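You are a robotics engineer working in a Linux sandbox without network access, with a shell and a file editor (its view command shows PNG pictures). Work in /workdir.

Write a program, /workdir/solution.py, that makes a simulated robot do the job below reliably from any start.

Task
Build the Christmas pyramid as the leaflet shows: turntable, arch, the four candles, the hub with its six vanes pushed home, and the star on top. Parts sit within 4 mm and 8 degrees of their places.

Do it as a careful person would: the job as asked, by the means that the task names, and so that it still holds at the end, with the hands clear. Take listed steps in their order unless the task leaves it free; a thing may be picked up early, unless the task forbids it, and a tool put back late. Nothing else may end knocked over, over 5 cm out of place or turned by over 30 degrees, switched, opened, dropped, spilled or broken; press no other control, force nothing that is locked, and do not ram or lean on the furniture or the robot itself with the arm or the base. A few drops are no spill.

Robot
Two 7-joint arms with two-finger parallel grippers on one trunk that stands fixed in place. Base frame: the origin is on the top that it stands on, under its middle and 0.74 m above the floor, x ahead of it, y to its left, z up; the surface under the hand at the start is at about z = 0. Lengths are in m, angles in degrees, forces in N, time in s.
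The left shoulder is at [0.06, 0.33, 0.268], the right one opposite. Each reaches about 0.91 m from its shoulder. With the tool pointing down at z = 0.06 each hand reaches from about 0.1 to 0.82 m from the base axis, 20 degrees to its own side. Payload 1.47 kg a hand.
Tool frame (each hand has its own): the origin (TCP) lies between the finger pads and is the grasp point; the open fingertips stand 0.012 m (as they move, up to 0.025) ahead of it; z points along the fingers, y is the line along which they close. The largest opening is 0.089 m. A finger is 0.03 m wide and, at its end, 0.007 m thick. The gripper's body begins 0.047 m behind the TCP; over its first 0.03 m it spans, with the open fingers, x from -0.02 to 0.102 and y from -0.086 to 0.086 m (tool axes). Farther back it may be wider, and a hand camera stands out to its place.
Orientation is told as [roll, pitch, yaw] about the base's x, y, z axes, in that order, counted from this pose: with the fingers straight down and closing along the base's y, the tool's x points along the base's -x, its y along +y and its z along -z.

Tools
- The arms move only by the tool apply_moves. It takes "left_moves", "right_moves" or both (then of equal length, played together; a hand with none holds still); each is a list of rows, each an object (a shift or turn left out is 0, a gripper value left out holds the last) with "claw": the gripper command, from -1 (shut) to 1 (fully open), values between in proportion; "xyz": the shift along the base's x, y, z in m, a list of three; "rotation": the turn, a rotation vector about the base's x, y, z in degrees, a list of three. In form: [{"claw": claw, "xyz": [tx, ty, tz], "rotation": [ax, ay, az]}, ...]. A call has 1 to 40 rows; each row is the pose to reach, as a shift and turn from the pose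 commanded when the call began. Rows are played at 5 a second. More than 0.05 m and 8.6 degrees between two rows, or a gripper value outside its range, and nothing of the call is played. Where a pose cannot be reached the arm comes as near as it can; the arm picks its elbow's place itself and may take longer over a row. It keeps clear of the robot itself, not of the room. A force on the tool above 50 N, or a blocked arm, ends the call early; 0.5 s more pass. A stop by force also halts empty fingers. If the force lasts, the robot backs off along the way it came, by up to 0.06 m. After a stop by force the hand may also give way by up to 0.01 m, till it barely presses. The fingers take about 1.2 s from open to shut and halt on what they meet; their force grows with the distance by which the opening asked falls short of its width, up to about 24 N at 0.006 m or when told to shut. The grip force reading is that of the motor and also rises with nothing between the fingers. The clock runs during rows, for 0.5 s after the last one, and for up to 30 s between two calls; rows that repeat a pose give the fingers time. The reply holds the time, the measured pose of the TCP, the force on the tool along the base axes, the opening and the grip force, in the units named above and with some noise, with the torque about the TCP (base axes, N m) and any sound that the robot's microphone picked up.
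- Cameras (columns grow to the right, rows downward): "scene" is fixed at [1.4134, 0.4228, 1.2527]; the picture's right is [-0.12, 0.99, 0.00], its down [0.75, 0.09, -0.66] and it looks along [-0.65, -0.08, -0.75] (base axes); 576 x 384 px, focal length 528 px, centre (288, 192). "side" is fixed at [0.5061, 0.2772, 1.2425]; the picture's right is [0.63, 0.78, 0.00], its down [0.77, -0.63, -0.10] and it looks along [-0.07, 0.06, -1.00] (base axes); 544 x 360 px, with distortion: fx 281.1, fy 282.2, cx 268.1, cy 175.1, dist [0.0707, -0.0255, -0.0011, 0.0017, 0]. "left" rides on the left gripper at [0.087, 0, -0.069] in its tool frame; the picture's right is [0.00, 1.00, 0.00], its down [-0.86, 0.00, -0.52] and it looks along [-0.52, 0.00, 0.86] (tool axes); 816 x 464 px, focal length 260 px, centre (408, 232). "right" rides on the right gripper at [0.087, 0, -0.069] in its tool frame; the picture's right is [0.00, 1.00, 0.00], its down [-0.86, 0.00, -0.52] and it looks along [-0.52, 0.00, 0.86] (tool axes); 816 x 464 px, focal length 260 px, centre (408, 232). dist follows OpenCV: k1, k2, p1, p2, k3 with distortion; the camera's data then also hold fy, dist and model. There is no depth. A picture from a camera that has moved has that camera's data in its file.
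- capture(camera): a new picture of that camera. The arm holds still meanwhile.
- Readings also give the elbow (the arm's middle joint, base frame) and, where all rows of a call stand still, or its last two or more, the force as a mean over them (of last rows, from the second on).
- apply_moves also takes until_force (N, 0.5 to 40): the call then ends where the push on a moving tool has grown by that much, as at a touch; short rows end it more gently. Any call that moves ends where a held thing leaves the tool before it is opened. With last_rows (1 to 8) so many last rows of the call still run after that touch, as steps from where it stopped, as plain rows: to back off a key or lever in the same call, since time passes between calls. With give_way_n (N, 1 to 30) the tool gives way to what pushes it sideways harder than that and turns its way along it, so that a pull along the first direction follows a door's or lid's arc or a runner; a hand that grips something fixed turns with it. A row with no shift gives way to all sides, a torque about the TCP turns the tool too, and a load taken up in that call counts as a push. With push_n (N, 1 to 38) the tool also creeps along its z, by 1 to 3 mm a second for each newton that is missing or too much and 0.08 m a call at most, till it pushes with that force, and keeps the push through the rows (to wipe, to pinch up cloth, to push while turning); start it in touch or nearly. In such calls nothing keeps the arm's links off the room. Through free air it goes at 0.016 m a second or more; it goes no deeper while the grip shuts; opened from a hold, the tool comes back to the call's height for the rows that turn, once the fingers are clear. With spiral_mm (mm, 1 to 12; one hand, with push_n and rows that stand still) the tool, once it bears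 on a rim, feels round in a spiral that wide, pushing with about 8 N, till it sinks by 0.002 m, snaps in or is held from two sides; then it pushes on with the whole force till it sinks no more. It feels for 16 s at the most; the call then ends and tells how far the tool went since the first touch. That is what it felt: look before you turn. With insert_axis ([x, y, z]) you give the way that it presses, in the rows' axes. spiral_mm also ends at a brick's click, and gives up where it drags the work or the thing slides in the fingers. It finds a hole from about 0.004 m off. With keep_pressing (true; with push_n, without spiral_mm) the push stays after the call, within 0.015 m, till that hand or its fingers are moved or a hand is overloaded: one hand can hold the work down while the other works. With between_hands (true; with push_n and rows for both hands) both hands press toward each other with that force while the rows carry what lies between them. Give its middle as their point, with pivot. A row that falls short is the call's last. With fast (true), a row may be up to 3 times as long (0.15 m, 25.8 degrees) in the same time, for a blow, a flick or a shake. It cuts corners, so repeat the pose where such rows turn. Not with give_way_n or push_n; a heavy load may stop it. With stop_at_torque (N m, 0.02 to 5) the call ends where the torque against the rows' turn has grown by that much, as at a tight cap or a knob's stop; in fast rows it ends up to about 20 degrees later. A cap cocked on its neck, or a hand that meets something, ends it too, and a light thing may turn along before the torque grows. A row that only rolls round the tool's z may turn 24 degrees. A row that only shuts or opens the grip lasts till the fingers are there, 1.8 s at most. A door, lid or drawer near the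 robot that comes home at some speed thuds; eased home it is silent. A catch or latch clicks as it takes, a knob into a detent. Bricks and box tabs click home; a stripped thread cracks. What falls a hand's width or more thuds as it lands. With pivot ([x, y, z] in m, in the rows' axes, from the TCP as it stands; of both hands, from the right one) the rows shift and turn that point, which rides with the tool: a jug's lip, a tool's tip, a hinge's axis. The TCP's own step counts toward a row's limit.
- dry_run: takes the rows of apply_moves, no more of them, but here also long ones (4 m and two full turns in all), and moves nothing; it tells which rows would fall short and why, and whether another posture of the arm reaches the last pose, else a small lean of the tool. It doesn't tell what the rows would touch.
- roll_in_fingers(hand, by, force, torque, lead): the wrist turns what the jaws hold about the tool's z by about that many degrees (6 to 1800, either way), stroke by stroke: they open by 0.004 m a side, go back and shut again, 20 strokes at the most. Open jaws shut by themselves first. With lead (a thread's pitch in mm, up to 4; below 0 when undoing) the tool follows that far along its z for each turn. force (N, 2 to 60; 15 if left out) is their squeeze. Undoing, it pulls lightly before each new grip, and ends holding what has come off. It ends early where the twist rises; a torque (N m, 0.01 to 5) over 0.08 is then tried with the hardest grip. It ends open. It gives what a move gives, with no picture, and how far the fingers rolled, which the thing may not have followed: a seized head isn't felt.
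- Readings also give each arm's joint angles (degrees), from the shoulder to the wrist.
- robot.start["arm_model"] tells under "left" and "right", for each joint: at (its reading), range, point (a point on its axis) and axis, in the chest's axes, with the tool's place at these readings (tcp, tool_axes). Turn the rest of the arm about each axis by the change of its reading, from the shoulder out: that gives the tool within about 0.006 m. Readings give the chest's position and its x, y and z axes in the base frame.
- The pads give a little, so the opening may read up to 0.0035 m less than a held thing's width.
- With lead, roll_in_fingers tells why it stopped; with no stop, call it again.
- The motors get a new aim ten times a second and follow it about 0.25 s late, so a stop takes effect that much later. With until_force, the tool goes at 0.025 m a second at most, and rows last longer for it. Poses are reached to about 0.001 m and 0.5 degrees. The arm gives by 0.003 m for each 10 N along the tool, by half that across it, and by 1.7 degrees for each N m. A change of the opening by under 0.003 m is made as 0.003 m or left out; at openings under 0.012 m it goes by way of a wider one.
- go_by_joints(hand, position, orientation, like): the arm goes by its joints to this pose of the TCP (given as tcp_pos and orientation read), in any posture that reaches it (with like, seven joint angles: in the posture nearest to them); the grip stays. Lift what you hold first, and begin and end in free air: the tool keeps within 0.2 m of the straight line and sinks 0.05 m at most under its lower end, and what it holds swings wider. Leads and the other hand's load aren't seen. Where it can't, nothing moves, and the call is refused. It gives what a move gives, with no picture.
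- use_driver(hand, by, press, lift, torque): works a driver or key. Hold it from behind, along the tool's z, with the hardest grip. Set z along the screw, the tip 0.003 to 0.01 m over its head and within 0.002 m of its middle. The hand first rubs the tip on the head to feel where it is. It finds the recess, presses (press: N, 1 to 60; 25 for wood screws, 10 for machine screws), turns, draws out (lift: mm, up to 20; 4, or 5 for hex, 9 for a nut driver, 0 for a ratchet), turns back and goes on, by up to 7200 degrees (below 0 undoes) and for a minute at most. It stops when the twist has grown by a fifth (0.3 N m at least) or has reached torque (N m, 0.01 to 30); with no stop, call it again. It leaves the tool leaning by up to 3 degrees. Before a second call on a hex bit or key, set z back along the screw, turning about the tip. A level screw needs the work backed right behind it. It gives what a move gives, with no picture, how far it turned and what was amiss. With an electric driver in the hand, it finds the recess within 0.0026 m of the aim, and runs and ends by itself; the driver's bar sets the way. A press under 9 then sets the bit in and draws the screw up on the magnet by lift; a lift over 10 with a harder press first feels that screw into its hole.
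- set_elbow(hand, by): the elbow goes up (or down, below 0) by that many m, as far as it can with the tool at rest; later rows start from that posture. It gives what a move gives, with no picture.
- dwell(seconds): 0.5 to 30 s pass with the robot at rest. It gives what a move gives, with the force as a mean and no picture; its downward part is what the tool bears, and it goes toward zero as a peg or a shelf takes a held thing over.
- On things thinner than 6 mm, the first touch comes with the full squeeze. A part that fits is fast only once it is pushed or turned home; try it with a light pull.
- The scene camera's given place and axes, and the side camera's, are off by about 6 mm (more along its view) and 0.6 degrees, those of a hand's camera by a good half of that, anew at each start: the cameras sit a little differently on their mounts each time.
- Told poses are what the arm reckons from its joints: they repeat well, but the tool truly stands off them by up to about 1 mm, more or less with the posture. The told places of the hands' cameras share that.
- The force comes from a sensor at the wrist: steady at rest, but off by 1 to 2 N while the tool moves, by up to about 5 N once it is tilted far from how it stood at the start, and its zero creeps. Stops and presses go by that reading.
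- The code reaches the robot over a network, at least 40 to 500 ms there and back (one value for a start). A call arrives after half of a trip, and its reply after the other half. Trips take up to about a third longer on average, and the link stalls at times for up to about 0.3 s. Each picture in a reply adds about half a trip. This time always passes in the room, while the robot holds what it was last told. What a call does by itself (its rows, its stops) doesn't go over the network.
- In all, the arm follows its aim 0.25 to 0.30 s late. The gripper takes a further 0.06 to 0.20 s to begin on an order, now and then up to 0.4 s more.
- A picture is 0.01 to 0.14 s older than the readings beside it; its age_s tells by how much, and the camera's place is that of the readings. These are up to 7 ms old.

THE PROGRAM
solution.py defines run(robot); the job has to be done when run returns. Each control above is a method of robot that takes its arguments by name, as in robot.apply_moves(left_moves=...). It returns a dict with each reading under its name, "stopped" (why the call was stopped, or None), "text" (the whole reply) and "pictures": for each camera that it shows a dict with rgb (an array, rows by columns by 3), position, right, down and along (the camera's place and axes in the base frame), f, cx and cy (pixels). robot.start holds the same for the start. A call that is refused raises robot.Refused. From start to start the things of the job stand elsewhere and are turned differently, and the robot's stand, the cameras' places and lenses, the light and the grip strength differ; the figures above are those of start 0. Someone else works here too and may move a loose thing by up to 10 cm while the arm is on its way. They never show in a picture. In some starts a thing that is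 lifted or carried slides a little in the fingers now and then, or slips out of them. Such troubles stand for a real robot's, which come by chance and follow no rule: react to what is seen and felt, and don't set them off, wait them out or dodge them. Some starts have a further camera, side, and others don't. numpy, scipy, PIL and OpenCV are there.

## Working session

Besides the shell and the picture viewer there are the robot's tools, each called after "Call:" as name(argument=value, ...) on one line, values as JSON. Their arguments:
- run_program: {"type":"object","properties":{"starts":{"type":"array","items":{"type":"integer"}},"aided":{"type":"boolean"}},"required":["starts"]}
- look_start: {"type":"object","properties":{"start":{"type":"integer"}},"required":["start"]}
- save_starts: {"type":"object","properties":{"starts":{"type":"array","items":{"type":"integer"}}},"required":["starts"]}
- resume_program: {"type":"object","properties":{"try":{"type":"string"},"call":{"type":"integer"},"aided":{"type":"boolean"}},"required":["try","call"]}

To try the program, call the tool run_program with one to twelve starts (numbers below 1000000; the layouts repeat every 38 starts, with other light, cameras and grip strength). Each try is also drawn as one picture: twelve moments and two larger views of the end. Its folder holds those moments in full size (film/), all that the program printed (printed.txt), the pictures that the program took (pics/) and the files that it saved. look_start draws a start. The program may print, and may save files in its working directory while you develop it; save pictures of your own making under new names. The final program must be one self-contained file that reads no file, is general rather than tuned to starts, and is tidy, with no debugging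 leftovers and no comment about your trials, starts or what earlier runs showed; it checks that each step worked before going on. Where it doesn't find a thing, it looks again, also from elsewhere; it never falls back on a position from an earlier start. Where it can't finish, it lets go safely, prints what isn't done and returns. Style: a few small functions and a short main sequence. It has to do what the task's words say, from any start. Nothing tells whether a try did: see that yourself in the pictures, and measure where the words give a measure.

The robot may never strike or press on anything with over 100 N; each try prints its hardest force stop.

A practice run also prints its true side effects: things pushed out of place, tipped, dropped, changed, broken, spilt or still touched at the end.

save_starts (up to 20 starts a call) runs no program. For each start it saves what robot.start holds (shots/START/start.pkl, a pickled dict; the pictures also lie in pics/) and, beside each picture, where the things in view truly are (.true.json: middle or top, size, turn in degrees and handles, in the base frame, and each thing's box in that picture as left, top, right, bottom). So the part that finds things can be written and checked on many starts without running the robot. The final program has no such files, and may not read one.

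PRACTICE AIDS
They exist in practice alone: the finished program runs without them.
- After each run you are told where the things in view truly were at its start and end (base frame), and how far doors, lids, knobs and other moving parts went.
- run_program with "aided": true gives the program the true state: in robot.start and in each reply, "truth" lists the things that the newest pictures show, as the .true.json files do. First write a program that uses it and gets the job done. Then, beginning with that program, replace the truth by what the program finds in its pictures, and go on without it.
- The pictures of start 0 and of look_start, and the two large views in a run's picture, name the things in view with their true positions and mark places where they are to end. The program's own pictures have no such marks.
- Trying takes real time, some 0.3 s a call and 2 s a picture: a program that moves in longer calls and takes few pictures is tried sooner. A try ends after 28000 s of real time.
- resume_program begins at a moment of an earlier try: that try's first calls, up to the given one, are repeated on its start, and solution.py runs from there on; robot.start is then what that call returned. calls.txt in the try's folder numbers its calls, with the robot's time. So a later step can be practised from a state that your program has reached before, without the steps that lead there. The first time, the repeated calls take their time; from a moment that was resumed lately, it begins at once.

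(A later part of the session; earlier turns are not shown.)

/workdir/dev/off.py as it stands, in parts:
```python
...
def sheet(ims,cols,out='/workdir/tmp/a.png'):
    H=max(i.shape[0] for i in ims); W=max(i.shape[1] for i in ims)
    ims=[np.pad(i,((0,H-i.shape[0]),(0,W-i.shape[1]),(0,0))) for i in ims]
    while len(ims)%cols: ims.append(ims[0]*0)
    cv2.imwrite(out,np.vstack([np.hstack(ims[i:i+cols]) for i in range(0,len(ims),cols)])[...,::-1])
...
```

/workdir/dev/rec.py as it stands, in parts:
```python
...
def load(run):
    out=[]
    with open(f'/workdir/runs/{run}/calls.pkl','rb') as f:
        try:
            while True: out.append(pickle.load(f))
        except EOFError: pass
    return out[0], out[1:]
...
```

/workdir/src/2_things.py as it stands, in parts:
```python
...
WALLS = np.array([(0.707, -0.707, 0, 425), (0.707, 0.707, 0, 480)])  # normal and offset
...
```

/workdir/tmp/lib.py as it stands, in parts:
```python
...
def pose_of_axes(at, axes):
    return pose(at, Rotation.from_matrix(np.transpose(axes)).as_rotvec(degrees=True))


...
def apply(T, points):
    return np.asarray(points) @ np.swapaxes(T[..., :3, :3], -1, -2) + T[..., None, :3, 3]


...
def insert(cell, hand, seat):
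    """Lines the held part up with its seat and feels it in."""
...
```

```bash
cd /workdir; cat dev/tail.py dev/sum.sh dev/ev.py dev/mk.sh dev/fake.py dev/off.py dev/fits.py dev/rec.py; ls runs; ls runs/024_start214
```

```text
# ======== development tail: records every call; can replay the first calls of an earlier try
import re, pickle, time, sys, contextlib, traceback, os
class Recorder:
    def __init__(s, robot, replay=None, upto=0):
        s.robot, s.Refused, s.log, s.t0 = robot, getattr(robot, 'Refused', Exception), [], time.time()
        s.file = open('calls.pkl', 'wb') if robot is not None else None
        s.old = []
        if replay:
            with open(replay, 'rb') as f:
                try:
                    while True: s.old.append(pickle.load(f))
                except EOFError: pass
        s.start = s.old.pop(0) if replay else robot.start
        s.upto, s.n, s.truth = upto, 0, s.start.get('truth', [])
        s.save(s.start)
    def save(s, x):
        if s.file: pickle.dump(x, s.file); s.file.flush()
    def __getattr__(s, name):
        def call(**kw):
            t = time.time()
            if s.n < s.upto:
                was, okw, rep = s.old.pop(0)
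                if was != name: raise SystemExit(f'replay differs at {s.n}: {was} / {name}')
            elif s.robot is None: raise SystemExit('end of replay')
            else:
                try: rep = getattr(s.robot, name)(**kw)
                except s.Refused as e: rep = str(e)
            s.save((name, kw, rep))
            if isinstance(rep, str):
                print('   REFUSED', name, rep); raise s.Refused(rep)
            s.n += 1; s.truth = rep.get('truth', s.truth)
            h = kw.get('hand') or kw.get('camera') or ('left' if 'left_moves' in kw else 'right')
            head = f'   [{s.n} {time.time() - s.t0:.0f}s/{time.time() - t:.1f}] {name[:7]} {h}'
            if name == 'capture': print(head)
            else:
                extra = [l for l in rep['text'].split('\n') if not l.startswith(('left_', 'right_', 'time_s', 'chest', 'left joints', 'right joints'))]
                print(head, f"t={rep['time_s']}", (np.array(rep[h + '_tcp_pos']) * 1000).round(1), rep[h + '_orientation'], 'F', rep[h + '_force'], 'w', round(rep[h + '_width'] * 1000, 1),
                      np.round(rep[h + '_joint angles']).astype(int) if name[0] == 'g' else '', re.sub('(hardest press|force stops|stops so far)[^|]*', '', ' | '.join(extra))[:160])
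            return rep
        return call
def report(cell, views, things):
    out = []
    for t in things:
        near = [np.array(x['centre']) * 1000 for x in cell.robot.truth if x['name'].endswith(NAMES[t.shape])]
        c = apply(t.pose, [t.shape.centre])[0]
        e = min((c - n for n in near), key=norm).round(1) if near else ''
        out.append(f"{NAMES[t.shape]} {support(views, [t], cell.things):.2f} {t.pose[:3, 3].round(1)} y{yaw_of(t.pose):.1f} t{tilt_of(t.pose):.1f} e{e}")
    print('   see', ' | '.join(out))
    if os.environ.get('DRAW', '1') == '1':
        ims = []
        for v in views:
            im = cv2.resize(np.asarray(v.picture['rgb']), None, fx=2, fy=2, interpolation=cv2.INTER_CUBIC)
            for _, t, p, n in outlines([v], things, cell.things):
                for q in (v.project(apply(t.pose, p)) + .5) * 2 - .5:
                    cv2.circle(im, (int(q[0] * 16), int(q[1] * 16)), 8, (0, 255, 255), -1, cv2.LINE_AA, 4)
            ims.append(im)
        cv2.imwrite(f'fit_{cell.robot.n:03d}.jpg', np.vstack(ims)[..., ::-1], [cv2.IMWRITE_JPEG_QUALITY, 85])
np.set_printoptions(precision=2, suppress=True, linewidth=200)
REPLAY = (None, 0)
plain_run = run
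def run(robot):
    with open('log.txt', 'w', buffering=1) as f, contextlib.redirect_stdout(f):
        try: plain_run(Recorder(robot, *REPLAY))
        except Exception: traceback.print_exc(file=f)
#!/bin/bash
# sum.sh NNN: short account of each try of that run
cd /workdir
for d in runs/$1_*; do
OMP_NUM_THREADS=1 python dev/ev.py $(basename $d) | cut -c1-170 | head -14
grep -E "^(=====|MISHAP|Not done|   height|   REF|[A-Za-z<>_.]*(Error|Trouble))" $d/log.txt | sed -E 's/^   height \[ *[^ ]+ +[^ ]+ +([^ ]+) *\]/\1/; s/^===== (..).*/|\1/; s/^   REFUSED.*/REF/' | tr '\n' ' ' | cut -c1-700; echo
done
# ev.py run...: what truly happened: things that moved without a hand, slips in the fingers, end state
import sys; sys.path.insert(0,'/workdir/dev'); sys.path.insert(0,'/workdir/tmp')
from rec import *; from lib import *
np.set_printoptions(precision=1, suppress=True, linewidth=200)
def tool(rep,h): return pose(np.array(rep[h+'_tcp_pos'])*1000,Rotation.from_euler('xyz',rep[h+'_orientation'],degrees=True).as_rotvec(degrees=True))@DOWN
for run in sys.argv[1:]:
    start,calls=load(run); calls=[c for c in calls if not isinstance(c[2],str)]; print('==',run)
    state=start; known={}; held={}; last={}
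    for n,(name,kw,rep) in enumerate([('start',{},start)]+calls):
        if 'left_tcp_pos' in rep:
            for h in('left','right'):
                if state[h+'_width']>.0025 and rep[h+'_width']<.001: print(f'  [{n}] {h} EMPTY at',np.array(rep[h+'_tcp_pos'])*1000,name,'t',rep['time_s'])
            state=rep
        for h in('left','right'):
            if any('claw' in r for r in kw.get(h+'_moves',[])): held.pop(h,None); held.update({h:None} if kw[h+'_moves'][0]['claw']<-.99 else {})
        for t in rep.get('truth',[]):
            c=np.array(t['centre'])*1000; nm=t['name'].split()[-1]
            if nm not in('vane','candle'): last[nm]=t
            inhand=False
            for h in held:
                l=apply(inv(tool(state,h)),[c])[0]
                if abs(l[1])<3 and abs(l[0])<(25 if nm in("vane","candle") else 60) and -10<l[2]<110 and abs(state[h+'_width']*1000-{'vane':3,'candle':14,'arch':14,'hub':56,'star':4,'turntable':6}.get(nm,99))<2 and not(nm=='vane' and l[2]>65):
                    inhand=True
                    if held[h] is None or norm(l-held[h])>2.2:
                        if held[h] is not None or '-v' in sys.argv: print(f'  [{n}] {h} {nm} in hand',held[h],'->',l,'tilt',t['tilt'],name,'tcp',tool(state,h)[:3,3])
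                        held[h]=l
            if nm in('rack','block','board','base','leaflet','hub','star','turntable','arch') and not inhand:
                if nm in known and norm(c-known[nm])>4 and not(nm in('hub','star','turntable','arch') and 'base' in known and norm((c-known['base'])[:2])<4): print(f'  [{n}] {nm} moved',known[nm],'->',c,'yaw',t['yaw'])
                known[nm]=c
        vanes=[np.array(t['centre'])*1000 for t in rep.get('truth',[]) if t['name'].endswith('vane') and t['centre'][2]>.19]
        if len(vanes)==6 and 'hub' in last: radii=np.array([norm((v-np.array(last['hub']['centre'])*1000)[:2]) for v in vanes]); last['radii']=radii
    print('  vane radii',last.get('radii'))
#!/bin/bash
# mk.sh [run calls]: development build, optionally fast-forwarding through the first calls of a recorded try
cd /workdir
cat src/[1-6]*.py dev/tail.py > solution.py
cat src/[1-6]*.py > tmp/lib.py
if [ -n "$1" ]; then sed -i "s#^REPLAY = .*#REPLAY = ('/workdir/runs/$1/calls.pkl', $2)#" solution.py; fi
python -m py_compile solution.py
# kinematic stand-in: true places, no pictures; checks that the planner finds its way in every layout
import sys,time,pickle,io,contextlib,traceback; sys.path.insert(0,'/workdir/dev'); sys.path.insert(0,'/workdir/tmp')
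import lib; from lib import *; from truth import truth
np.set_printoptions(precision=1, suppress=True, linewidth=200)
class Fake:
    class Refused(Exception): pass
    def __init__(s,k):
        s.start=pickle.load(open(f'/workdir/shots/{k}/start.pkl','rb')); s.k=k; s.t=0; s.n=0; s.worst=[]
        s.L={h:Linkage(s.start,h) for h in('left','right')}; s.q={h:np.array(s.start[h+'_joint angles']) for h in s.L}; s.w={h:88.7 for h in s.L}
        s.start={**s.start,**s.reply()}
    def reply(s):
        r={'stopped':None}
        for h in s.L:
            T=s.L[h].forward(s.q[h])[0][0]
            r[h+'_tcp_pos']=T[:3,3]/1000; r[h+'_orientation']=Rotation.from_matrix((T@DOWN)[:3,:3]).as_euler('xyz',degrees=True); r[h+'_joint angles']=s.q[h]; r[h+'_width']=s.w[h]/1000; r[h+'_force']=[0,0,0]
        return r
    def go_by_joints(s,hand,position,orientation,like):
        s.t+=np.abs(s.q[hand]-like).max()/45+1; s.n+=1; s.q[hand]=np.array(like)
        if VERB: print('     go',hand,np.round(like),np.array(position)*1000)
        return s.reply()
    def apply_moves(s,**kw):
        for h in s.L:
            rows=kw.get(h+'_moves',[]); T0=s.L[h].forward(s.q[h])[0][0]
            for r in rows:
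                if 'claw' in r:
                    s.w[h]=(r['claw']+1)/2*89
                    if s.w[h]<1:
                        t=min((t for t in s.cell.things if t.shape in KINDS),key=lambda t:norm(apply(t.pose,[(0,0,KINDS[t.shape].height)])-T0[:3,3])); s.w[h]=KINDS[t.shape].width
                if 'xyz' in r:
                    c=T0[:3,3]+np.array(kw.get('pivot',(0,0,0)))*1000; G=pose(c+np.array(r['xyz'])*1000,r['rotation'])@shift(*-c)@T0
                    q,ok=s.L[h].inverse(G,s.q[h]); s.q[h]=q[0]
                    if not ok[0]: s.worst.append('short '+h)
            s.t+=len(rows)*.2+.25
        s.n+=1
        return s.reply()
def survey(self,holders):
    T=truth(self.robot.k); self.robot.cell=self
    T.setdefault('pyramid base',[{'centre':[.364,.201] if self.robot.k==23 else [.4,.237],'yaw':45,'foot_top_z':[0]}]); T.setdefault('leaflet',[{'centre':[.54,.681],'yaw':53,'foot_top_z':[0]}])
    f=lambda t:shift(*(np.array(t['centre'][:2])*1000),t['foot_top_z'][0]*1000)@turn(z=t['yaw'])
    for thing,*contents in holders:
        self.things+=[thing,*contents]; n=NAMES[thing.shape]
        if thing.shape is RACK:
            P=np.array([t['centre'] for t in T['pyramid vane']])*1000; yaw=T['pyramid vane'][0]['yaw']+90; thing.parent.local=shift(*P.mean(0)[:2])@turn(z=yaw)
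        elif thing.shape is BLOCK:
            P=np.array([t['centre'] for t in T['pyramid candle']])*1000; thing.parent.local=shift(*P.mean(0)[:2])@turn(z=T['pyramid candle'][0]['yaw'])
        elif thing.shape is BOARD:
            thing.parent.local=f(T['pyramid arch'][0])@shift(0,-45,-12)
        else: thing.parent.local=f(T[[k for k in T if k.endswith(n)][0]][0])
    if hasattr(self,'surveyed'): self.surveyed()
Cell.survey=survey; Cell.check=lambda *a,**k:True; Hand.look=lambda s:None
VERB='-v' in sys.argv
for k in map(int,[a for a in sys.argv[1:] if a!='-v']):
    r=Fake(k); t=time.time(); out=io.StringIO(); err=''
    try:
        with contextlib.redirect_stdout(sys.stdout if VERB else out): lib.run(r)
    except Trouble as e: err='TROUBLE '+str(e)
    except Exception: err=traceback.format_exc()
    L=out.getvalue().split('\n')
    print(k,f'{time.time()-t:.0f}s sim {r.t:.0f} n {r.n}',' '.join(l.split()[1][:2]+l.split()[2][0].upper()+l.split()[3]+('' if l.split()[5]=='0' else '/'+l.split()[5]) for l in L if l.startswith('choose')),'W',[int(l.split()[1]) for l in L if l.startswith('   watch')],[l for l in L if l.startswith(('{','Not','MISHAP'))],set(r.worst) or '',err,flush=True)
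import sys,time; sys.path.insert(0,'/workdir/dev'); sys.path.insert(0,'/workdir/tmp')
from rec import *; from lib import *
np.set_printoptions(precision=2, suppress=True, linewidth=200)
RUNS=['017_start24']+[f'018_start{s}' for s in (38,40,50,57,58,61,69,75)]
def draw(view,things,scene,scale=2,crop=None,colour=(255,0,255)):
    im=cv2.resize((view.rgb*255).astype(np.uint8),None,fx=scale,fy=scale,interpolation=cv2.INTER_CUBIC)
    for v,t,p,n in outlines([view],things,scene):
        for q in (view.project(apply(t.pose,p))+.5)*scale-.5:
            cv2.circle(im,(int(q[0]*16),int(q[1]*16)),8,colour,-1,cv2.LINE_AA,4)
    if crop is not None:
        x0,y0,x1,y1=[int(c*scale) for c in crop]; pad=600
        im=np.pad(im,((pad,pad),(pad,pad),(0,0)))[y0+pad:y1+pad,x0+pad:x1+pad]
    return im
def sheet(ims,cols,out='/workdir/tmp/a.png'):
    H=max(i.shape[0] for i in ims); W=max(i.shape[1] for i in ims)
    ims=[np.pad(i,((0,H-i.shape[0]),(0,W-i.shape[1]),(0,0))) for i in ims]
    while len(ims)%cols: ims.append(ims[0]*0)
    cv2.imwrite(out,np.vstack([np.hstack(ims[i:i+cols]) for i in range(0,len(ims),cols)])[...,::-1])
def true_frames(run):
    out={}
    S={'pyramid base':BASE,'pyramid turntable':TURNTABLE,'pyramid arch':ARCH,'pyramid hub':HUB,'pyramid star':STAR,'pyramid candle':CANDLE,'candle block':BLOCK,'vane rack':RACK,'parts board':BOARD,'leaflet':LEAFLET,'pyramid vane':VANE}
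    for k,v in truths(run).items():
        for i,t in enumerate(v):
            if k in S:
                c=np.array(t['centre'])*1000
                out[k+str(i)]=Frame(shift(c[0],c[1],t['foot_top_z'][0]*1000)@turn(z=t['yaw']),shape=S[k])
    return out
def calib(ps):
    v=View({**ps[0],'rgb':np.max([p['rgb'] for p in ps],0)},CAMERA); f=Frame(v.tool,shape=fingers_shape(88.7))
    scan([v],[f],[],v.camera,(12,12,24,0,0,0),1.2)
    fit([v],[f],[],{v.camera:(5,5,5,.15,.15,.15)},(2,1.5,1.5))
    return inv(v.tool)@v.camera.pose
def views_of(run):
    P=pics(run); M={hand:calib([p for h,p in P if h==hand]) for hand in('left','right')}
    tl=lambda p:View(p,CAMERA).tool
    return [View(p,M[h],[Frame(tl(p),shape=fingers_shape(88.7)),Frame(tl(p),shape=gripper_shape(88.7))]) for h,p in P],[h for h,p in P]
# fits.py run scale x0,y0,x1,y1 cols n...: crops (in camera pixels) of the saved overlays
import sys,cv2,numpy as np
run,sc,b,cols=sys.argv[1],float(sys.argv[2]),[2*int(x) for x in sys.argv[3].split(',')],int(sys.argv[4]); ims=[]
for n in sys.argv[5:]:
    full=cv2.imread(f'/workdir/runs/{run}/fit_{int(n):03d}.jpg')
    for k in range(0,len(full),928):
        im=cv2.resize(full[k:k+928][b[1]:b[3],b[0]:b[2]],None,fx=sc/2,fy=sc/2,interpolation=cv2.INTER_AREA if sc<2 else cv2.INTER_CUBIC); cv2.putText(im,n,(4,14),0,.5,(0,255,255),1); ims.append(im)
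while len(ims)%cols: ims.append(ims[0]*0)
cv2.imwrite('/workdir/tmp/a.png',np.vstack([np.hstack(ims[i:i+cols]) for i in range(0,len(ims),cols)]))
import pickle, numpy as np
def load(run):
    out=[]
    with open(f'/workdir/runs/{run}/calls.pkl','rb') as f:
        try:
            while True: out.append(pickle.load(f))
        except EOFError: pass
    return out[0], out[1:]
def pics(run):
    start,calls=load(run)
    return [(h,start['pictures'][h]) for h in('left','right')]+[(kw['camera'],rep['pictures'][kw['camera']]) for n,kw,rep in calls if n=='capture']
def truths(run):
    start,calls=load(run); T={}
    for rep in [start]+[c[2] for c in calls if not isinstance(c[2],str)]:
        for t in rep.get('truth',[]): T.setdefault(t['name'],{})[str(t['centre'])]=t
    return {k:list(v.values()) for k,v in T.items()}
003_start2
004_start0
005_start0
006_start2
007_start0
008_start0
009_start0
010_start2
011_start2
012_start2
013_start2
014_start2
015_start2
016_start2
017_start24
018_start38
018_start40
018_start50
018_start57
018_start58
018_start61
018_start69
018_start75
019_start2
019_start38
019_start50
019_start57
020_start38
021_start38
022_start114
022_start116
022_start137
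022_start149
023_start137
023_start200
023_start201
023_start202
023_start203
023_start204
023_start205
023_start206
023_start207
023_start208
023_start209
023_start210
024_start116
024_start137
024_start202
024_start205
024_start211
024_start212
024_start214
024_start218
calls.pkl
calls.txt
film
film.png
fit_023.jpg
fit_025.jpg
fit_037.jpg
log.txt
pics
printed.txt
solution.py
```

```bash
cd /workdir; cat runs/024_start214/printed.txt | head -80; cat runs/024_start214/calls.txt | cut -c1-250 | head -90
```

```text
1 0.1 s capture
2 1.8 s go_by_joints
3 2.8 s go_by_joints
4 2.8 s capture
5 5.0 s go_by_joints
6 5.1 s capture
7 7.0 s go_by_joints
8 7.0 s capture
9 9.9 s go_by_joints
10 10.0 s capture
11 10.4 s capture
12 12.6 s go_by_joints
13 18.2 s go_by_joints
14 18.2 s capture
15 19.9 s go_by_joints
16 20.0 s capture
17 21.9 s go_by_joints
18 22.0 s capture
19 40.0 s go_by_joints
20 42.3 s apply_moves
21 46.3 s go_by_joints
22 47.9 s go_by_joints
23 48.0 s capture
24 50.5 s apply_moves
25 50.5 s capture
26 53.6 s apply_moves
27 55.2 s apply_moves
28 57.8 s apply_moves
29 60.1 s go_by_joints
30 61.6 s go_by_joints
31 63.4 s go_by_joints
32 68.6 s apply_moves
33 70.2 s apply_moves
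34 72.8 s apply_moves
35 74.3 s go_by_joints
36 75.5 s go_by_joints
37 75.6 s capture
38 77.7 s go_by_joints
39 80.3 s go_by_joints
40 82.3 s go_by_joints
41 82.4 s capture
42 84.2 s go_by_joints
43 86.9 s go_by_joints
44 86.9 s capture
45 89.7 s go_by_joints
46 89.7 s capture
47 93.8 s go_by_joints
48 93.9 s capture
49 98.3 s go_by_joints
50 101.2 s go_by_joints
51 101.2 s capture
52 106.2 s go_by_joints
53 108.5 s go_by_joints
54 108.6 s capture
55 114.0 s go_by_joints
56 114.1 s capture
57 124.2 s go_by_joints
58 125.4 s go_by_joints
59 125.4 s capture
60 131.1 s go_by_joints
61 137.1 s go_by_joints
62 137.2 s capture
63 142.5 s go_by_joints
64 142.6 s capture
65 148.0 s go_by_joints
66 148.1 s capture
67 154.3 s go_by_joints
68 159.3 s go_by_joints
69 159.4 s capture
70 166.1 s go_by_joints
71 168.8 s go_by_joints
72 168.9 s capture
73 174.6 s go_by_joints
74 176.2 s go_by_joints
75 176.2 s capture
```

```bash
cd /workdir; cat runs/024_start214/log.txt | cut -c1-330 | sed -n 20,70p
```

```text
find leaflet [406.29 721.88   1.44] 34.9 0.8
find vane rack [672.98 342.94   0.57] -133.5 0.53
find candle block [495.95 431.08   0.76] -112.7 0.66
find parts board [266.31  76.15   0.51] 42.9 0.6
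find turntable [118.3  173.37   1.31] 172.4 0.61
find hub [363.38 -48.76   0.36] 93.4 0.59
find star [58.14 69.43  0.01] 91.0 0.34
===== turntable
choose turntable left 72 pitch 0 36
   [19 89s/16.7] go_by_j right t=40.0 [ 370.4 -384.2  390.8] [-0.1, 0.1, 141.1] F [0.1, 0.2, -0.1] w 88.8 [-10 -30   0 118   0  92  29] 
   [20 92s/2.8] apply_m left t=42.3 [317.6 510.5 390.4] [-0.1, 0.2, 135.0] F [-0.1, 0.0, -0.1] w 44.7  
MISHAP the left arm finds no way
choose turntable left 72 pitch 0 36
   [21 100s/4.3] go_by_j left t=46.3 [ 91.5  17.  390.4] [-0.3, 0.0, 97.4] F [-0.1, 0.1, -0.2] w 44.7 [ 82 -30   2 118   1  92   1] 
   [22 102s/2.7] go_by_j left t=47.9 [118.7 173.6 236.5] [-0.1, 0.0, 82.3] F [-0.3, 0.2, 0.1] w 44.7 [102 -74 -20 161 -19  93  -2] 
   [23 104s/1.8] capture left
   see turntable 0.63 [115.4 175.1   1. ] y172.4 t0.2 e[-0.2  0.1  1. ]
   [24 107s/2.7] apply_m left t=50.5 [115.2 175.1 200.4] [-0.1, -0.1, 82.4] F [-0.2, -0.1, 0.0] w 44.7  
   [25 109s/1.7] capture left
   see turntable 0.66 [115.3 175.4   0.9] y172.4 t0.2 e[-0.3  0.4  0.9]
   [26 112s/3.4] apply_m left t=53.6 [115.  175.2 174.9] [-0.1, 0.0, 82.4] F [-0.2, 0.1, -0.1] w 44.7  
   [27 115s/2.7] apply_m left t=55.2 [115.  175.2 174.8] [-0.2, -0.1, 82.4] F [0.1, -0.2, 0.0] w 6.1  
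   [28 119s/4.2] apply_m left t=57.8 [114.5 175.6 215.9] [-0.1, 0.0, 82.4] F [-0.3, 0.0, -0.9] w 6.1  
   [29 124s/3.9] go_by_j left t=60.1 [113.9 175.9 365.4] [-0.2, -0.1, 82.4] F [-0.4, -0.2, -0.7] w 6.1 [102 -63 -12 137 -11 106  -4] 
   [30 127s/3.0] go_by_j left t=61.6 [107.   41.6 392.6] [-0.6, -0.8, 95.1] F [-0.5, -0.1, -0.3] w 0.0 [ 85 -34  -2 120  -2  94  -2] heard: thud | stopped (left hand): the held thing left the tool; the commanded pose is now the measured one
MISHAP the left arm was stopped on its way
   [31 131s/4.0] go_by_j left t=63.4 [116.3 175.5 214.8] [0.2, -0.1, 82.2] F [-0.1, 0.0, -0.1] w 0.0 [102 -76 -22 164 -21  91  -2] 
   [32 142s/11.1] apply_m left t=68.6 [115.5 175.1 173.8] [0.2, -0.1, 82.3] F [-0.3, 0.0, 0.1] w 0.0  
   [33 147s/4.8] apply_m left t=70.2 [115.5 175.2 173.7] [0.2, -0.1, 82.3] F [-0.1, 0.1, 0.0] w 44.3  
   [34 152s/4.5] apply_m left t=72.8 [116.  174.4 218.7] [0.2, -0.1, 82.3] F [-0.4, 0.1, -0.3] w 44.3  
choose turntable left 68 pitch 0 36
   [35 155s/2.4] go_by_j left t=74.3 [116.8 174.3 289.1] [0.0, -0.1, 82.3] F [-0.3, -0.2, -0.2] w 44.3 [101 -70 -15 151 -14  98  -4] 
   [36 157s/2.6] go_by_j left t=75.5 [114.6 175.3 234.7] [0.0, 0.1, 52.2] F [-0.3, 0.0, -0.1] w 44.3 [106 -76 -21 161 -20  94 -29] 
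   [37 159s/1.8] capture left
   see turntable 0.07 [119.6 167.9  -1.1] y167.3 t0.0 e[34.5 27.9  6.9]
MISHAP the turntable is not where it was
   [38 163s/4.1] go_by_j left t=77.7 [114.3 175.5 494.3] [-0.2, 0.1, 52.0] F [-0.3, -0.1, -0.3] w 44.3 [109 -49 -12 107 -11 121 -32] 
   [39 169s/5.7] go_by_j left t=80.3 [330.  250.5 579.5] [0.0, -0.2, -169.7] F [-0.4, -0.1, -0.3] w 44.3 [ 14 -16   1  70   0 126  26] 
   [40 175s/5.5] go_by_j left t=82.3 [330.5 249.9 320.3] [-0.1, -0.2, -169.8] F [-0.3, -0.3, -0.2] w 44.3 [ 14 -39   2 135   1  84  25] 
   [41 177s/2.5] capture left
   [42 181s/3.7] go_by_j left t=84.2 [317.8 511.2 390.9] [-0.1, 0.0, -119.8] F [-0.2, -0.2, -0.3] w 44.3 [-36 -30   0 118   0  92  25] 
   [43 185s/4.2] go_by_j right t=86.9 [320.1 -30.7 319.7] [0.2, -0.2, -160.1] F [-0.3, -0.1, -0.3] w 88.8 [ 47 -16   2 118   0  78  29] 
   [44 187s/2.2] capture right
   [45 192s/4.3] go_by_j right t=89.7 [300.1 -79.6 319.9] [-0.2, -0.1, 140.2] F [0.3, 0.2, 0.0] w 88.8 [ 44 -26   2 127   1  79  85] 
   [46 193s/1.7] capture right
   [47 201s/5.7] go_by_j right t=93.8 [400.5  40.6 320.1] [-0.1, 0.1, 99.9] F [0.0, 0.1, -0.3] w 88.8 [ 45   5   2  96   0  79 128] 
   [48 204s/2.2] capture right
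   [49 212s/5.6] go_by_j right t=98.3 [ 369.  -385.2  390.6] [0.1, 0.1, 50.0] F [0.0, 0.1, 0.0] w 88.8 [-11 -30   0 118   0  92 120] 
   [50 216s/4.1] go_by_j left t=101.2 [470.5 329.7 320.1] [0.1, -0.1, 100.1] F [-0.3, -0.1, -0.3] w 44.3 [ -1 -13   1 116   0  78 -80] 
   [51 218s/2.1] capture left
   [52 227s/6.4] go_by_j left t=106.2 [373.8 333.7 390. ] [-0.1, 0.1, -179.9] F [-0.1, -0.1, 0.0] w 44.3 [ -1 -30   0 118   0  92  -1] 
```

View /workdir/runs/024_start214/film.png

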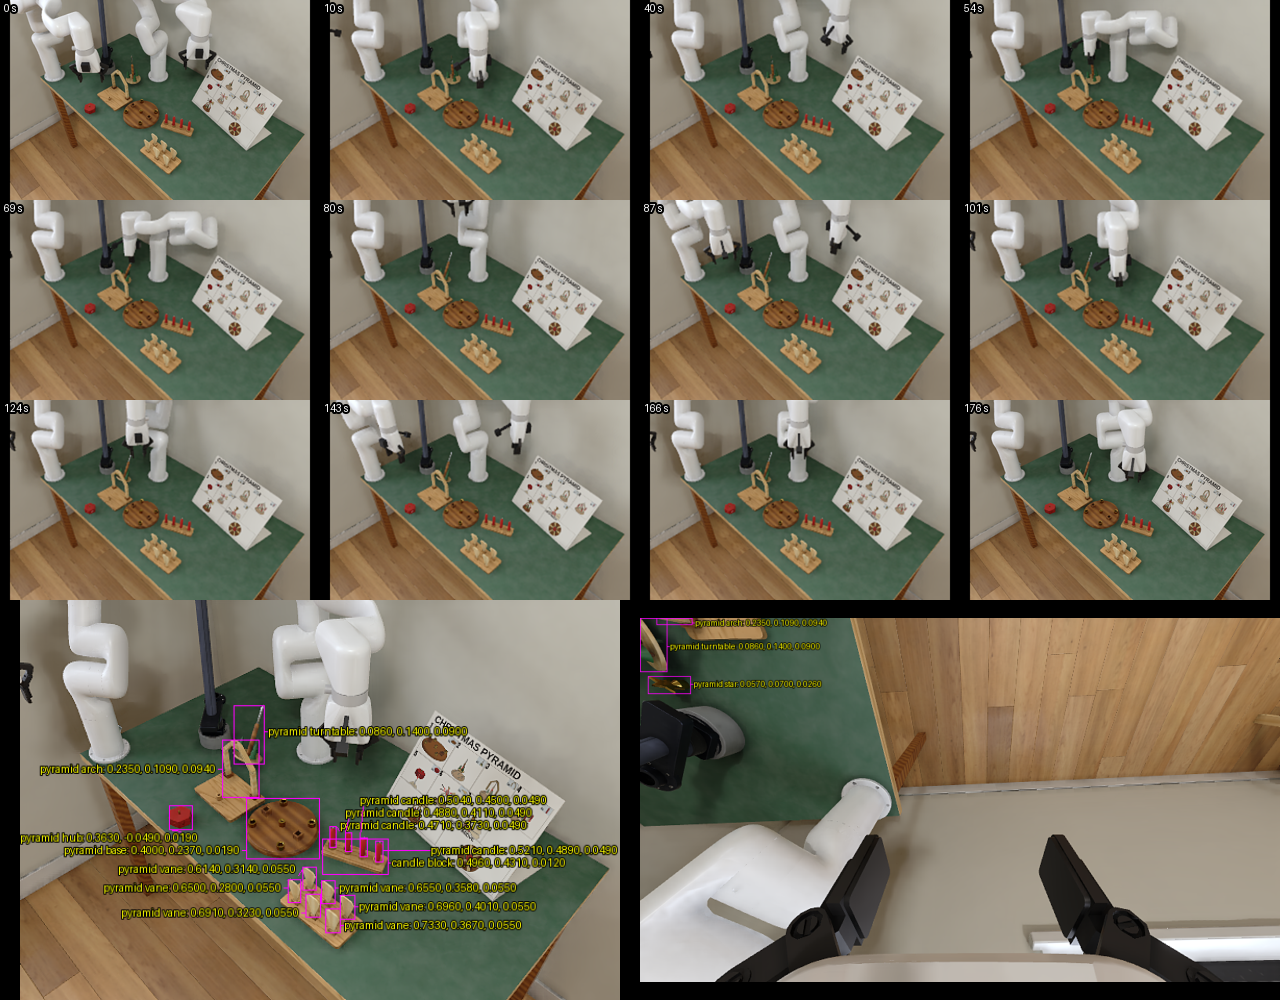

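```bash
cd /workdir; awk '/===== vane/{n++} n==6' runs/024_start137/log.txt | cut -c1-300 | head -48
```

```text
===== vane
choose vane left 113 pitch 0 4
   [363 1619s/9.0] go_by_j left t=712.7 [611.  213.6 149.5] [0.2, 0.0, -143.8] F [0.2, 0.2, -0.8] w 24.8 [-29  31  49 100 -26  61  65] | 
   [364 1621s/2.5] capture left
   see vane 0.70 [611.1 213.4  12. ] y-143.7 t2.8 e[ 0.3 -0.4 -0.1] | vane rack 0.68 [644.6 269.   -0.1] y-143.7 t0.1 e[ 0.7  0.  -1.1]
   [365 1629s/7.5] apply_m left t=715.9 [611.  214.3 113.9] [0.2, 0.0, -143.7] F [0.0, 0.3, -0.7] w 24.8  | 
   [366 1632s/2.6] capture left
   see vane 0.68 [610.  213.   11.1] y-143.7 t2.9 e[-0.9 -1.  -0.9] | vane rack 0.69 [643.6 268.6  -0.7] y-143.7 t0.2 e[-0.4 -0.4 -1.7]
   [367 1642s/9.6] apply_m left t=719.8 [611.  212.9  88.1] [0.2, 0.0, -143.8] F [0.0, 0.3, -0.5] w 24.8  | 
   [368 1648s/6.0] apply_m left t=721.4 [611.  213.1  88.2] [0.2, 0.0, -143.8] F [-0.1, 0.6, -0.6] w 3.2  | 
   [369 1657s/9.5] apply_m left t=724.2 [610.2 212.8 128.8] [0.2, 0.0, -143.8] F [0.1, 0.0, -1.0] w 3.2  | 
   [370 1668s/10.0] go_by_j left t=727.4 [421.8 348.  306. ] [-41.6, 24.5, -21.2] F [0.0, 0.2, -0.9] w 3.2 [-13  11  -5  96  22 116 152] | 
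   [371 1678s/10.4] go_by_j left t=729.6 [517.  332.1 212.5] [-90.0, 34.6, -49.9] F [-0.2, 0.4, -0.9] w 3.2 [-16  73  -7  37  54 153 169] the left upper arm leant on something, up to 6 N | | 
   [372 1685s/6.8] go_by_j left t=731.4 [463.8 286.9 211.8] [-90.0, 34.7, -49.8] F [0.2, 0.5, -0.9] w 3.2 [ -7  52 -12  73  44 141 151] the left upper arm leant on something, up to 7 N | | 
   [373 1687s/2.2] capture left
   [374 1690s/2.6] capture right
   see hub 0.66 [363.3 201.4 198.7] y100.2 t0.7 e[-1.5 -1.7  0.7] | vane 0.82 [403.5 236.  211.9] y-49.9 t89.8 e[-1.5 -1.4  0.1]
   off [-0.23  0.82 39.98] [ 0.46 -0.09 -1.22] slip [ 0.62  0.1  10.61] [-0.35 -0.26  0.3 ]
   [375 1699s/7.4] apply_m left t=734.9 [448.8 273.3 211.9] [-90.2, 36.1, -49.9] F [-0.2, 0.4, -0.9] w 3.2  | 
   [376 1702s/2.8] capture left
   [377 1704s/2.3] capture right
   see hub 0.39 [363.  201.8 198.3] y99.2 t1.1 e[-1.8 -1.5  0.3] | vane 0.81 [389.2 224.  212.9] y-49.8 t89.8 e[-0.9 -0.3  1.1]
   off [-1.15  0.09 21.36] [-0.45 -0.75 -0.1 ] slip [2.14 0.14 9.19] [-0.49 -0.34  0.11]
   [378 1711s/6.1] apply_m left t=737.7 [448.9 271.3 211.6] [-90.2, 36.1, -50.4] F [0.2, 0.4, -0.8] w 3.2  | 
   [379 1730s/18.6] apply_m left t=743.8 [432.6 258.3 211.5] [-89.5, 36.0, -50.6] F [-0.1, 1.2, -1.2] w 3.2  | | stopped in row 26 (left hand): the force on the tool changed by as much as was asked; the commanded pose now lies on the row's line, as far along as the too
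   height [-0.41  1.91  2.52]
   [380 1735s/5.4] apply_m left t=745.4 [435.1 258.6 211.8] [-90.5, 36.1, -51.0] F [-0.7, 0.4, -1.6] w 3.2  | | stopped in row 3 (left hand): the force on the tool changed by as much as was asked; the commanded pose now lies on the row's line, as far along as the tool
   [381 1737s/2.4] capture left
   [382 1740s/2.9] capture right
   see hub 0.37 [364. 201. 199.] y99.1 t1.0 e[-1.8 -1.2  0. ] | vane 0.72 [375.2 211.3 213.4] y-50.8 t90.1 e[-0.5  0.4  1.4]
   off [-1.09  0.35  2.19] [-0.11  0.    0.01] slip [2.62 0.1  8.77] [-0.37 -0.41  0.12]
   [383 1749s/7.6] apply_m left t=748.6 [437.3 259.  212.2] [-90.5, 36.1, -51.0] F [-0.5, 0.4, -1.5] w 3.2  | | stopped in row 3 (left hand): the force on the tool changed by as much as was asked; the commanded pose now lies on the row's line, as far along as the tool
   [384 1751s/2.2] capture left
   [385 1754s/2.7] capture right
   see hub 0.37 [365.8 201.2 199.6] y98.9 t1.1 e[-2.  -1.1 -0.5] | vane 0.73 [377.2 211.4 214. ] y-50.9 t90.1 e[-1.5  0.6  1.9]
   off [-1.08  0.29  2.32] [-0.34 -0.03 -0.09] slip [2.56 0.1  8.72] [-0.34 -0.36  0.13]
   [386 1763s/7.8] apply_m left t=751.8 [438.7 259.7 212.4] [-90.4, 36.1, -50.9] F [1.0, 0.4, -1.7] w 3.2  | | stopped in row 3 (left hand): the force on the tool changed by as much as was asked; the commanded pose now lies on the row's line, as far along as the tool
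   [387 1765s/2.2] capture left
   [388 1768s/2.7] capture right
   see hub 0.36 [367.6 201.7 199.6] y99.0 t1.1 e[-1.2 -0.6 -0.4] | vane 0.74 [379.1 212.  214.1] y-50.8 t90.2 e[-0.7  1.2  1. ]
   off [-1.12  0.18  2.43] [-0.39 -0.08 -0.06] slip [2.65 0.07 8.7 ] [-0.25 -0.41  0.09]
   [389 1776s/7.0] apply_m left t=754.9 [440.7 259.5 212.1] [-90.5, 36.1, -51.0] F [0.2, 0.0, -0.8] w 3.2  | | stopped in row 3 (left hand): the force on the tool changed by as much as was asked; the commanded pose now lies on the row's line, as far along as the tool
   [390 1784s/7.8] apply_m left t=757.4 [438.4 257.4 212.6] [-90.0, 36.2, -50.7] F [4.1, 6.1, -3.1] w 3.2  | 
   height [-0.62  1.21  2.56]
   [391 1788s/4.3] apply_m left t=758.8 [441.2 258.  213.2] [-90.2, 36.1, -51.0] F [0.7, 3.8, -2.3] w 3.2  | 
   [392 1790s/2.3] capture left
   [393 1793s/2.4] capture right
   see hub 0.37 [369.8 200.7 200.4] y99.0 t0.8 e[-2.  -0.6  0.4] | vane 0.76 [381.2 210.6 215.4] y-50.6 t90.1 e[-0.6  0.9  2.4]
```

```bash
cd /workdir; for r in 211 218; do echo == $r; grep -B9 -A1 MISHAP runs/024_start$r/log.txt | cut -c1-330 | head -34; done
```

```text
== 211
   [45 181s/2.5] go_by_j left t=93.2 [133.5 169.5 496.5] [0.0, 19.9, -165.1] F [-0.2, -0.2, 0.0] w 45.1 [ 96 -44   0 108 -22 121 101] 
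   [46 183s/2.0] go_by_j left t=95.0 [133.2 169.7 236.1] [-0.1, 20.1, -165.2] F [0.0, -0.4, 0.1] w 45.1 [ 98 -65  -3 161 -22  91 112] 
   [47 185s/1.5] capture left
   see arch 0.79 [155.6 175.6  11.4] y15.4 t0.3 e[ 0.3  0.3 -0.6] | parts board 0.83 [167.6 132.2  -0.6] y15.4 t0.0 e[ 0.6  0.2 -0.6]
   [48 187s/2.5] apply_m left t=97.8 [143.6 172.2 201.2] [-0.6, 19.9, -165.6] F [-0.4, 0.0, -0.1] w 45.1  the left upper arm leant on something, up to 45 N | 
   [49 189s/1.8] capture left
   see arch 0.78 [155.6 175.5  11.2] y15.4 t0.3 e[ 0.2  0.2 -0.8] | parts board 0.83 [167.5 132.1  -0.7] y15.4 t0.0 e[ 0.5  0.1 -0.7]
   [50 191s/1.8] apply_m left t=99.9 [143.3 171.3 198.7] [-0.6, 19.8, -166.0] F [-0.2, -0.3, -0.1] w 45.1  the left upper arm leant on something, up to 68 N | | | stopped in row 3 (left hand): the arm was blocked (upper arm on something outside); the commanded pose i
   [51 193s/1.8] apply_m left t=101.6 [139.  170.9 216.4] [0.0, 19.8, -164.9] F [-0.4, -0.2, 0.0] w 45.1  | 
MISHAP the hand did not get to the arch
choose arch left 137 pitch 0 6
== 218
   [44 174s/4.8] go_by_j left t=84.2 [118.2 179.2 496.3] [0.0, 20.0, -133.0] F [-0.2, 0.2, -0.1] w 45.1 [ 92 -38   0 103 -16 129 131] 
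   [45 177s/3.4] go_by_j left t=86.1 [118.8 179.5 235.8] [-0.2, 20.2, -133.1] F [0.2, 0.1, 0.1] w 45.1 [ 93 -55  -2 156 -15  94 140] 
   [46 181s/3.6] capture left
   see arch 0.65 [133.9 196.8  12.8] y46.7 t0.4 e[ 0.7 -0.7  0.8] | parts board 0.82 [166.6 165.9   0.8] y46.7 t0.1 e[ 0.6 -1.   0.8]
   [47 184s/2.9] apply_m left t=88.6 [125.  188.3 203.2] [-0.2, 20.1, -133.1] F [-0.1, 0.1, 0.1] w 45.1  
   [48 185s/1.8] capture left
   see arch 0.68 [134.1 197.2  13. ] y46.7 t0.4 e[ 0.9 -0.2  1. ] | parts board 0.85 [166.8 166.4   1.1] y46.8 t0.1 e[ 0.8 -0.6  1.1]
   [49 190s/4.3] apply_m left t=92.6 [130.1 193.9 178.4] [-0.7, 20.3, -134.1] F [0.2, 0.1, 0.1] w 45.1  the left upper arm leant on something, up to 63 N | | | stopped in row 11 (left hand): the arm was blocked (upper arm on something outside); the commanded pose 
   [50 194s/3.7] apply_m left t=95.3 [122.5 184.7 218.2] [-0.3, 19.9, -133.5] F [-0.1, 0.5, 0.1] w 45.1  | 
MISHAP the hand did not get to the arch
choose arch left 139 pitch 20 10
   [51 196s/2.1] go_by_j left t=97.2 [ 93.8 103.3 309. ] [0.3, 10.5, -129.7] F [0.1, 0.0, -0.1] w 45.1 [ 92 -43  -2 139  -8  93 141] | 
   [52 198s/1.8] go_by_j left t=98.7 [122.5 185.6 478.1] [-0.1, 19.6, -133.5] F [0.2, 0.0, -0.1] w 45.1 [ 89 -41   1 109 -16 126 128] | 
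   [53 202s/4.4] go_by_j left t=102.1 [277.8 103.2 390.4] [0.3, 0.0, 133.7] F [0.0, 0.2, 0.2] w 45.1 [ 45 -30   1 118   1  92  -1] | 
   [54 206s/3.7] go_by_j left t=105.7 [374.4 317.9 390.2] [0.0, 0.2, 36.5] F [-0.1, 0.3, 0.1] w 45.1 [   2  -30    0  118    0   92 -141] | 
   REFUSED go_by_joints it found no way there; nothing moved
   [55 208s/1.2] go_by_j left t=106.9 [300.2 284.5 366.5] [-1.1, 5.9, 37.1] F [0.1, 0.2, -0.1] w 45.1 [   0  -42    3  128    7   97 -140] | 
   REFUSED go_by_joints it found no way there; nothing moved
   [56 211s/2.2] go_by_j left t=109.1 [248.5 259.7 339.5] [-1.0, 9.6, 38.1] F [-0.1, 0.2, 0.0] w 45.1 [  -6  -51    9  137   14  101 -141] the left forearm leant on something, up to 31 N | | | stopped (left hand): the arm was blocked (forearm on something outside); the commanded pose is now the mea
MISHAP the left arm was stopped on its way
choose arch left 93 pitch 20 16
```

```bash
cd /workdir; ls shots | tr '\n' ' '; echo; grep -h "leant" runs/02[234]_*/log.txt | cut -c1-200 | wc -l; grep "leant" runs/0*/log.txt | sed -E 's/F \[[^]]*\]//' | cut -c6-210 | head -20
cat > tmp/w1.py <<'E'
import sys; sys.path.insert(0,'/workdir/dev'); from off import *
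ims=[]
for run in ['024_start211','024_start218','024_start214','024_start137']:
    start,calls=load(run); p=start['pictures']['scene']
    im=cv2.resize(np.asarray(p['rgb']),None,fx=1.5,fy=1.5,interpolation=cv2.INTER_CUBIC)
    C=pose_of_axes(np.multiply(p['position'],1000),[p[k] for k in('right','down','along')])
    def pr(P):
        l=apply(inv(C),P); return (p['f']*l[:,:2]/l[:,2:]+[p['cx'],p['cy']])*1.5
    for w in WALLS:
        n=w[:3]; t=np.array([-n[1],n[0],0])
        for z in(-740,):
            P=np.array([-n*w[3]+t*s+[0,0,z] for s in np.arange(-1500,1500,40)])
            for q in pr(P): cv2.circle(im,tuple(map(int,q)),1,(255,0,0),-1)
    cv2.putText(im,run,(5,15),0,.5,(255,0,0),1); ims.append(im)
sheet(ims,2)
E
python tmp/w1.py
```

```text
0 1 10 11 12 13 14 15 16 17 18 19 2 20 21 22 23 24 25 26 27 28 29 3 30 31 32 33 34 35 36 37 4 5 6 7 8 9 
25
019_start2/log.txt:   [39 148s/1.9] go_by_j left t=88.9 [149.6  96.1 247.1] [0.4, -0.9, 53.2]  w 45.0 [ 70 -46   0 151  -1  76 -57] the left upper arm leant on something, up to 40 N | hardest press of base
019_start2/log.txt:   [41 152s/2.0] apply_m left t=91.2 [145.2  98.7 218.5] [0.9, -0.5, 53.5]  w 45.0  the left upper arm leant on something, up to 58 N | hardest press of base, trunk or arm so far: 58 N |
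019_start2/log.txt:   [43 159s/4.6] apply_m left t=96.5 [141.3  98.9 179.7] [0.3, 0.1, 53.2]  w 45.0  the left upper arm leant on something, up to 36 N | hardest press of base, trunk or arm so far: 58 N | 
019_start2/log.txt:   [44 161s/2.9] apply_m left t=98.4 [141.5  99.7 179.1] [-0.1, -0.1, 53.2]  w 13.9  the left upper arm leant on something, up to 10 N | hardest press of base, trunk or arm so far: 58 N 
019_start2/log.txt:   [45 166s/4.1] apply_m left t=100.4 [141.1 100.9 190.3] [0.7, -0.4, 53.2]  w 13.9  the left upper arm leant on something, up to 58 N | hardest press of base, trunk or arm so far: 58 N 
019_start2/log.txt:   [46 170s/4.5] go_by_j left t=102.7 [141.  100.7 449.9] [0.7, -0.4, 53.2]  w 13.9 [ 69 -38   1 112   1 106 -57] the left upper arm leant on something, up to 22 N | hardest press of bas
022_start114/log.txt:   [50 161s/3.1] apply_m left t=93.3 [132.8 191.1 178.6] [-0.1, -0.1, -128.3]  w 44.7  the left upper arm leant on something, up to 33 N | 
022_start114/log.txt:   [51 165s/3.9] apply_m left t=95.3 [132.9 190.3 179.7] [-0.1, -0.5, -128.7]  w 14.1  the left upper arm leant on something, up to 51 N | | stops so far: 1 | stopped in row 1 (left ha
022_start116/log.txt:   [52 182s/9.9] go_by_j left t=101.4 [317.4 323.1 243.3] [1.3, -18.3, -48.8]  w 44.9 [-17 -57   5 160  21  68 111] the left forearm leant on something, up to 58 N | | stops so far: 1 
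022_start149/log.txt:   [51 168s/3.3] apply_m left t=92.2 [132.8 187.6 178.8] [-0.3, 20.0, -141.0]  w 45.2  the left upper arm leant on something, up to 37 N | 
022_start149/log.txt:   [52 168s/0.8] apply_m left t=93.1 [132.6 187.4 178.5] [-0.4, 20.1, -141.1]  w 14.5  the left upper arm leant on something, up to 49 N | | stops so far: 1 | stopped in row 1 (left ha
022_start149/log.txt:   [53 174s/5.2] apply_m left t=95.9 [132.  187.4 202.8] [-1.0, 20.2, -141.4]  w 13.9  the left upper arm leant on something, up to 57 N | | stops so far: 2 | stopped in row 7 (left ha
024_start116/log.txt:   [52 189s/9.5] go_by_j left t=99.4 [318.8 322.8 243. ] [1.5, -18.2, -49.5]  w 44.9 [-17 -57   5 160  21  68 110] the left forearm leant on something, up to 59 N | | | stopped (left h
024_start137/log.txt:   [27 112s/3.7] apply_m left t=60.6 [122.3 188.2 174.6] [0.1, -0.2, 118.4]  w 45.2  the left upper arm leant on something, up to 26 N
024_start137/log.txt:   [28 115s/2.7] apply_m left t=62.6 [122.1 188.7 175.6] [-0.1, -0.2, 118.3]  w 6.0  the left upper arm leant on something, up to 41 N | 
024_start137/log.txt:   [29 120s/5.2] apply_m left t=65.4 [123.  188.9 215.7] [0.0, 0.0, 118.6]  w 6.0  the left upper arm leant on something, up to 24 N | 
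024_start137/log.txt:   [57 229s/5.1] go_by_j left t=119.3 [285.7 294.2 255.5] [1.4, -16.5, -48.4]  w 44.8 [-20 -68  11 161  25  78 114] the left forearm leant on something, up to 37 N | | | stopped (left 
024_start137/log.txt:   [217 832s/6.5] go_by_j left t=427.9 [517.4 330.7 212.2] [-89.9, 35.0, -50.1]  w 3.2 [-16  73  -8  36  55 153 169] the left upper arm leant on something, up to 5 N | | 
024_start137/log.txt:   [218 838s/5.8] go_by_j left t=429.6 [463.8 285.4 211.2] [-89.9, 35.2, -49.8]  w 3.2 [ -7  52 -11  74  44 141 152] the left upper arm leant on something, up to 7 N | | 
024_start137/log.txt:   [371 1678s/10.4] go_by_j left t=729.6 [517.  332.1 212.5] [-90.0, 34.6, -49.9]  w 3.2 [-16  73  -7  37  54 153 169] the left upper arm leant on something, up to 6 N | | 
```

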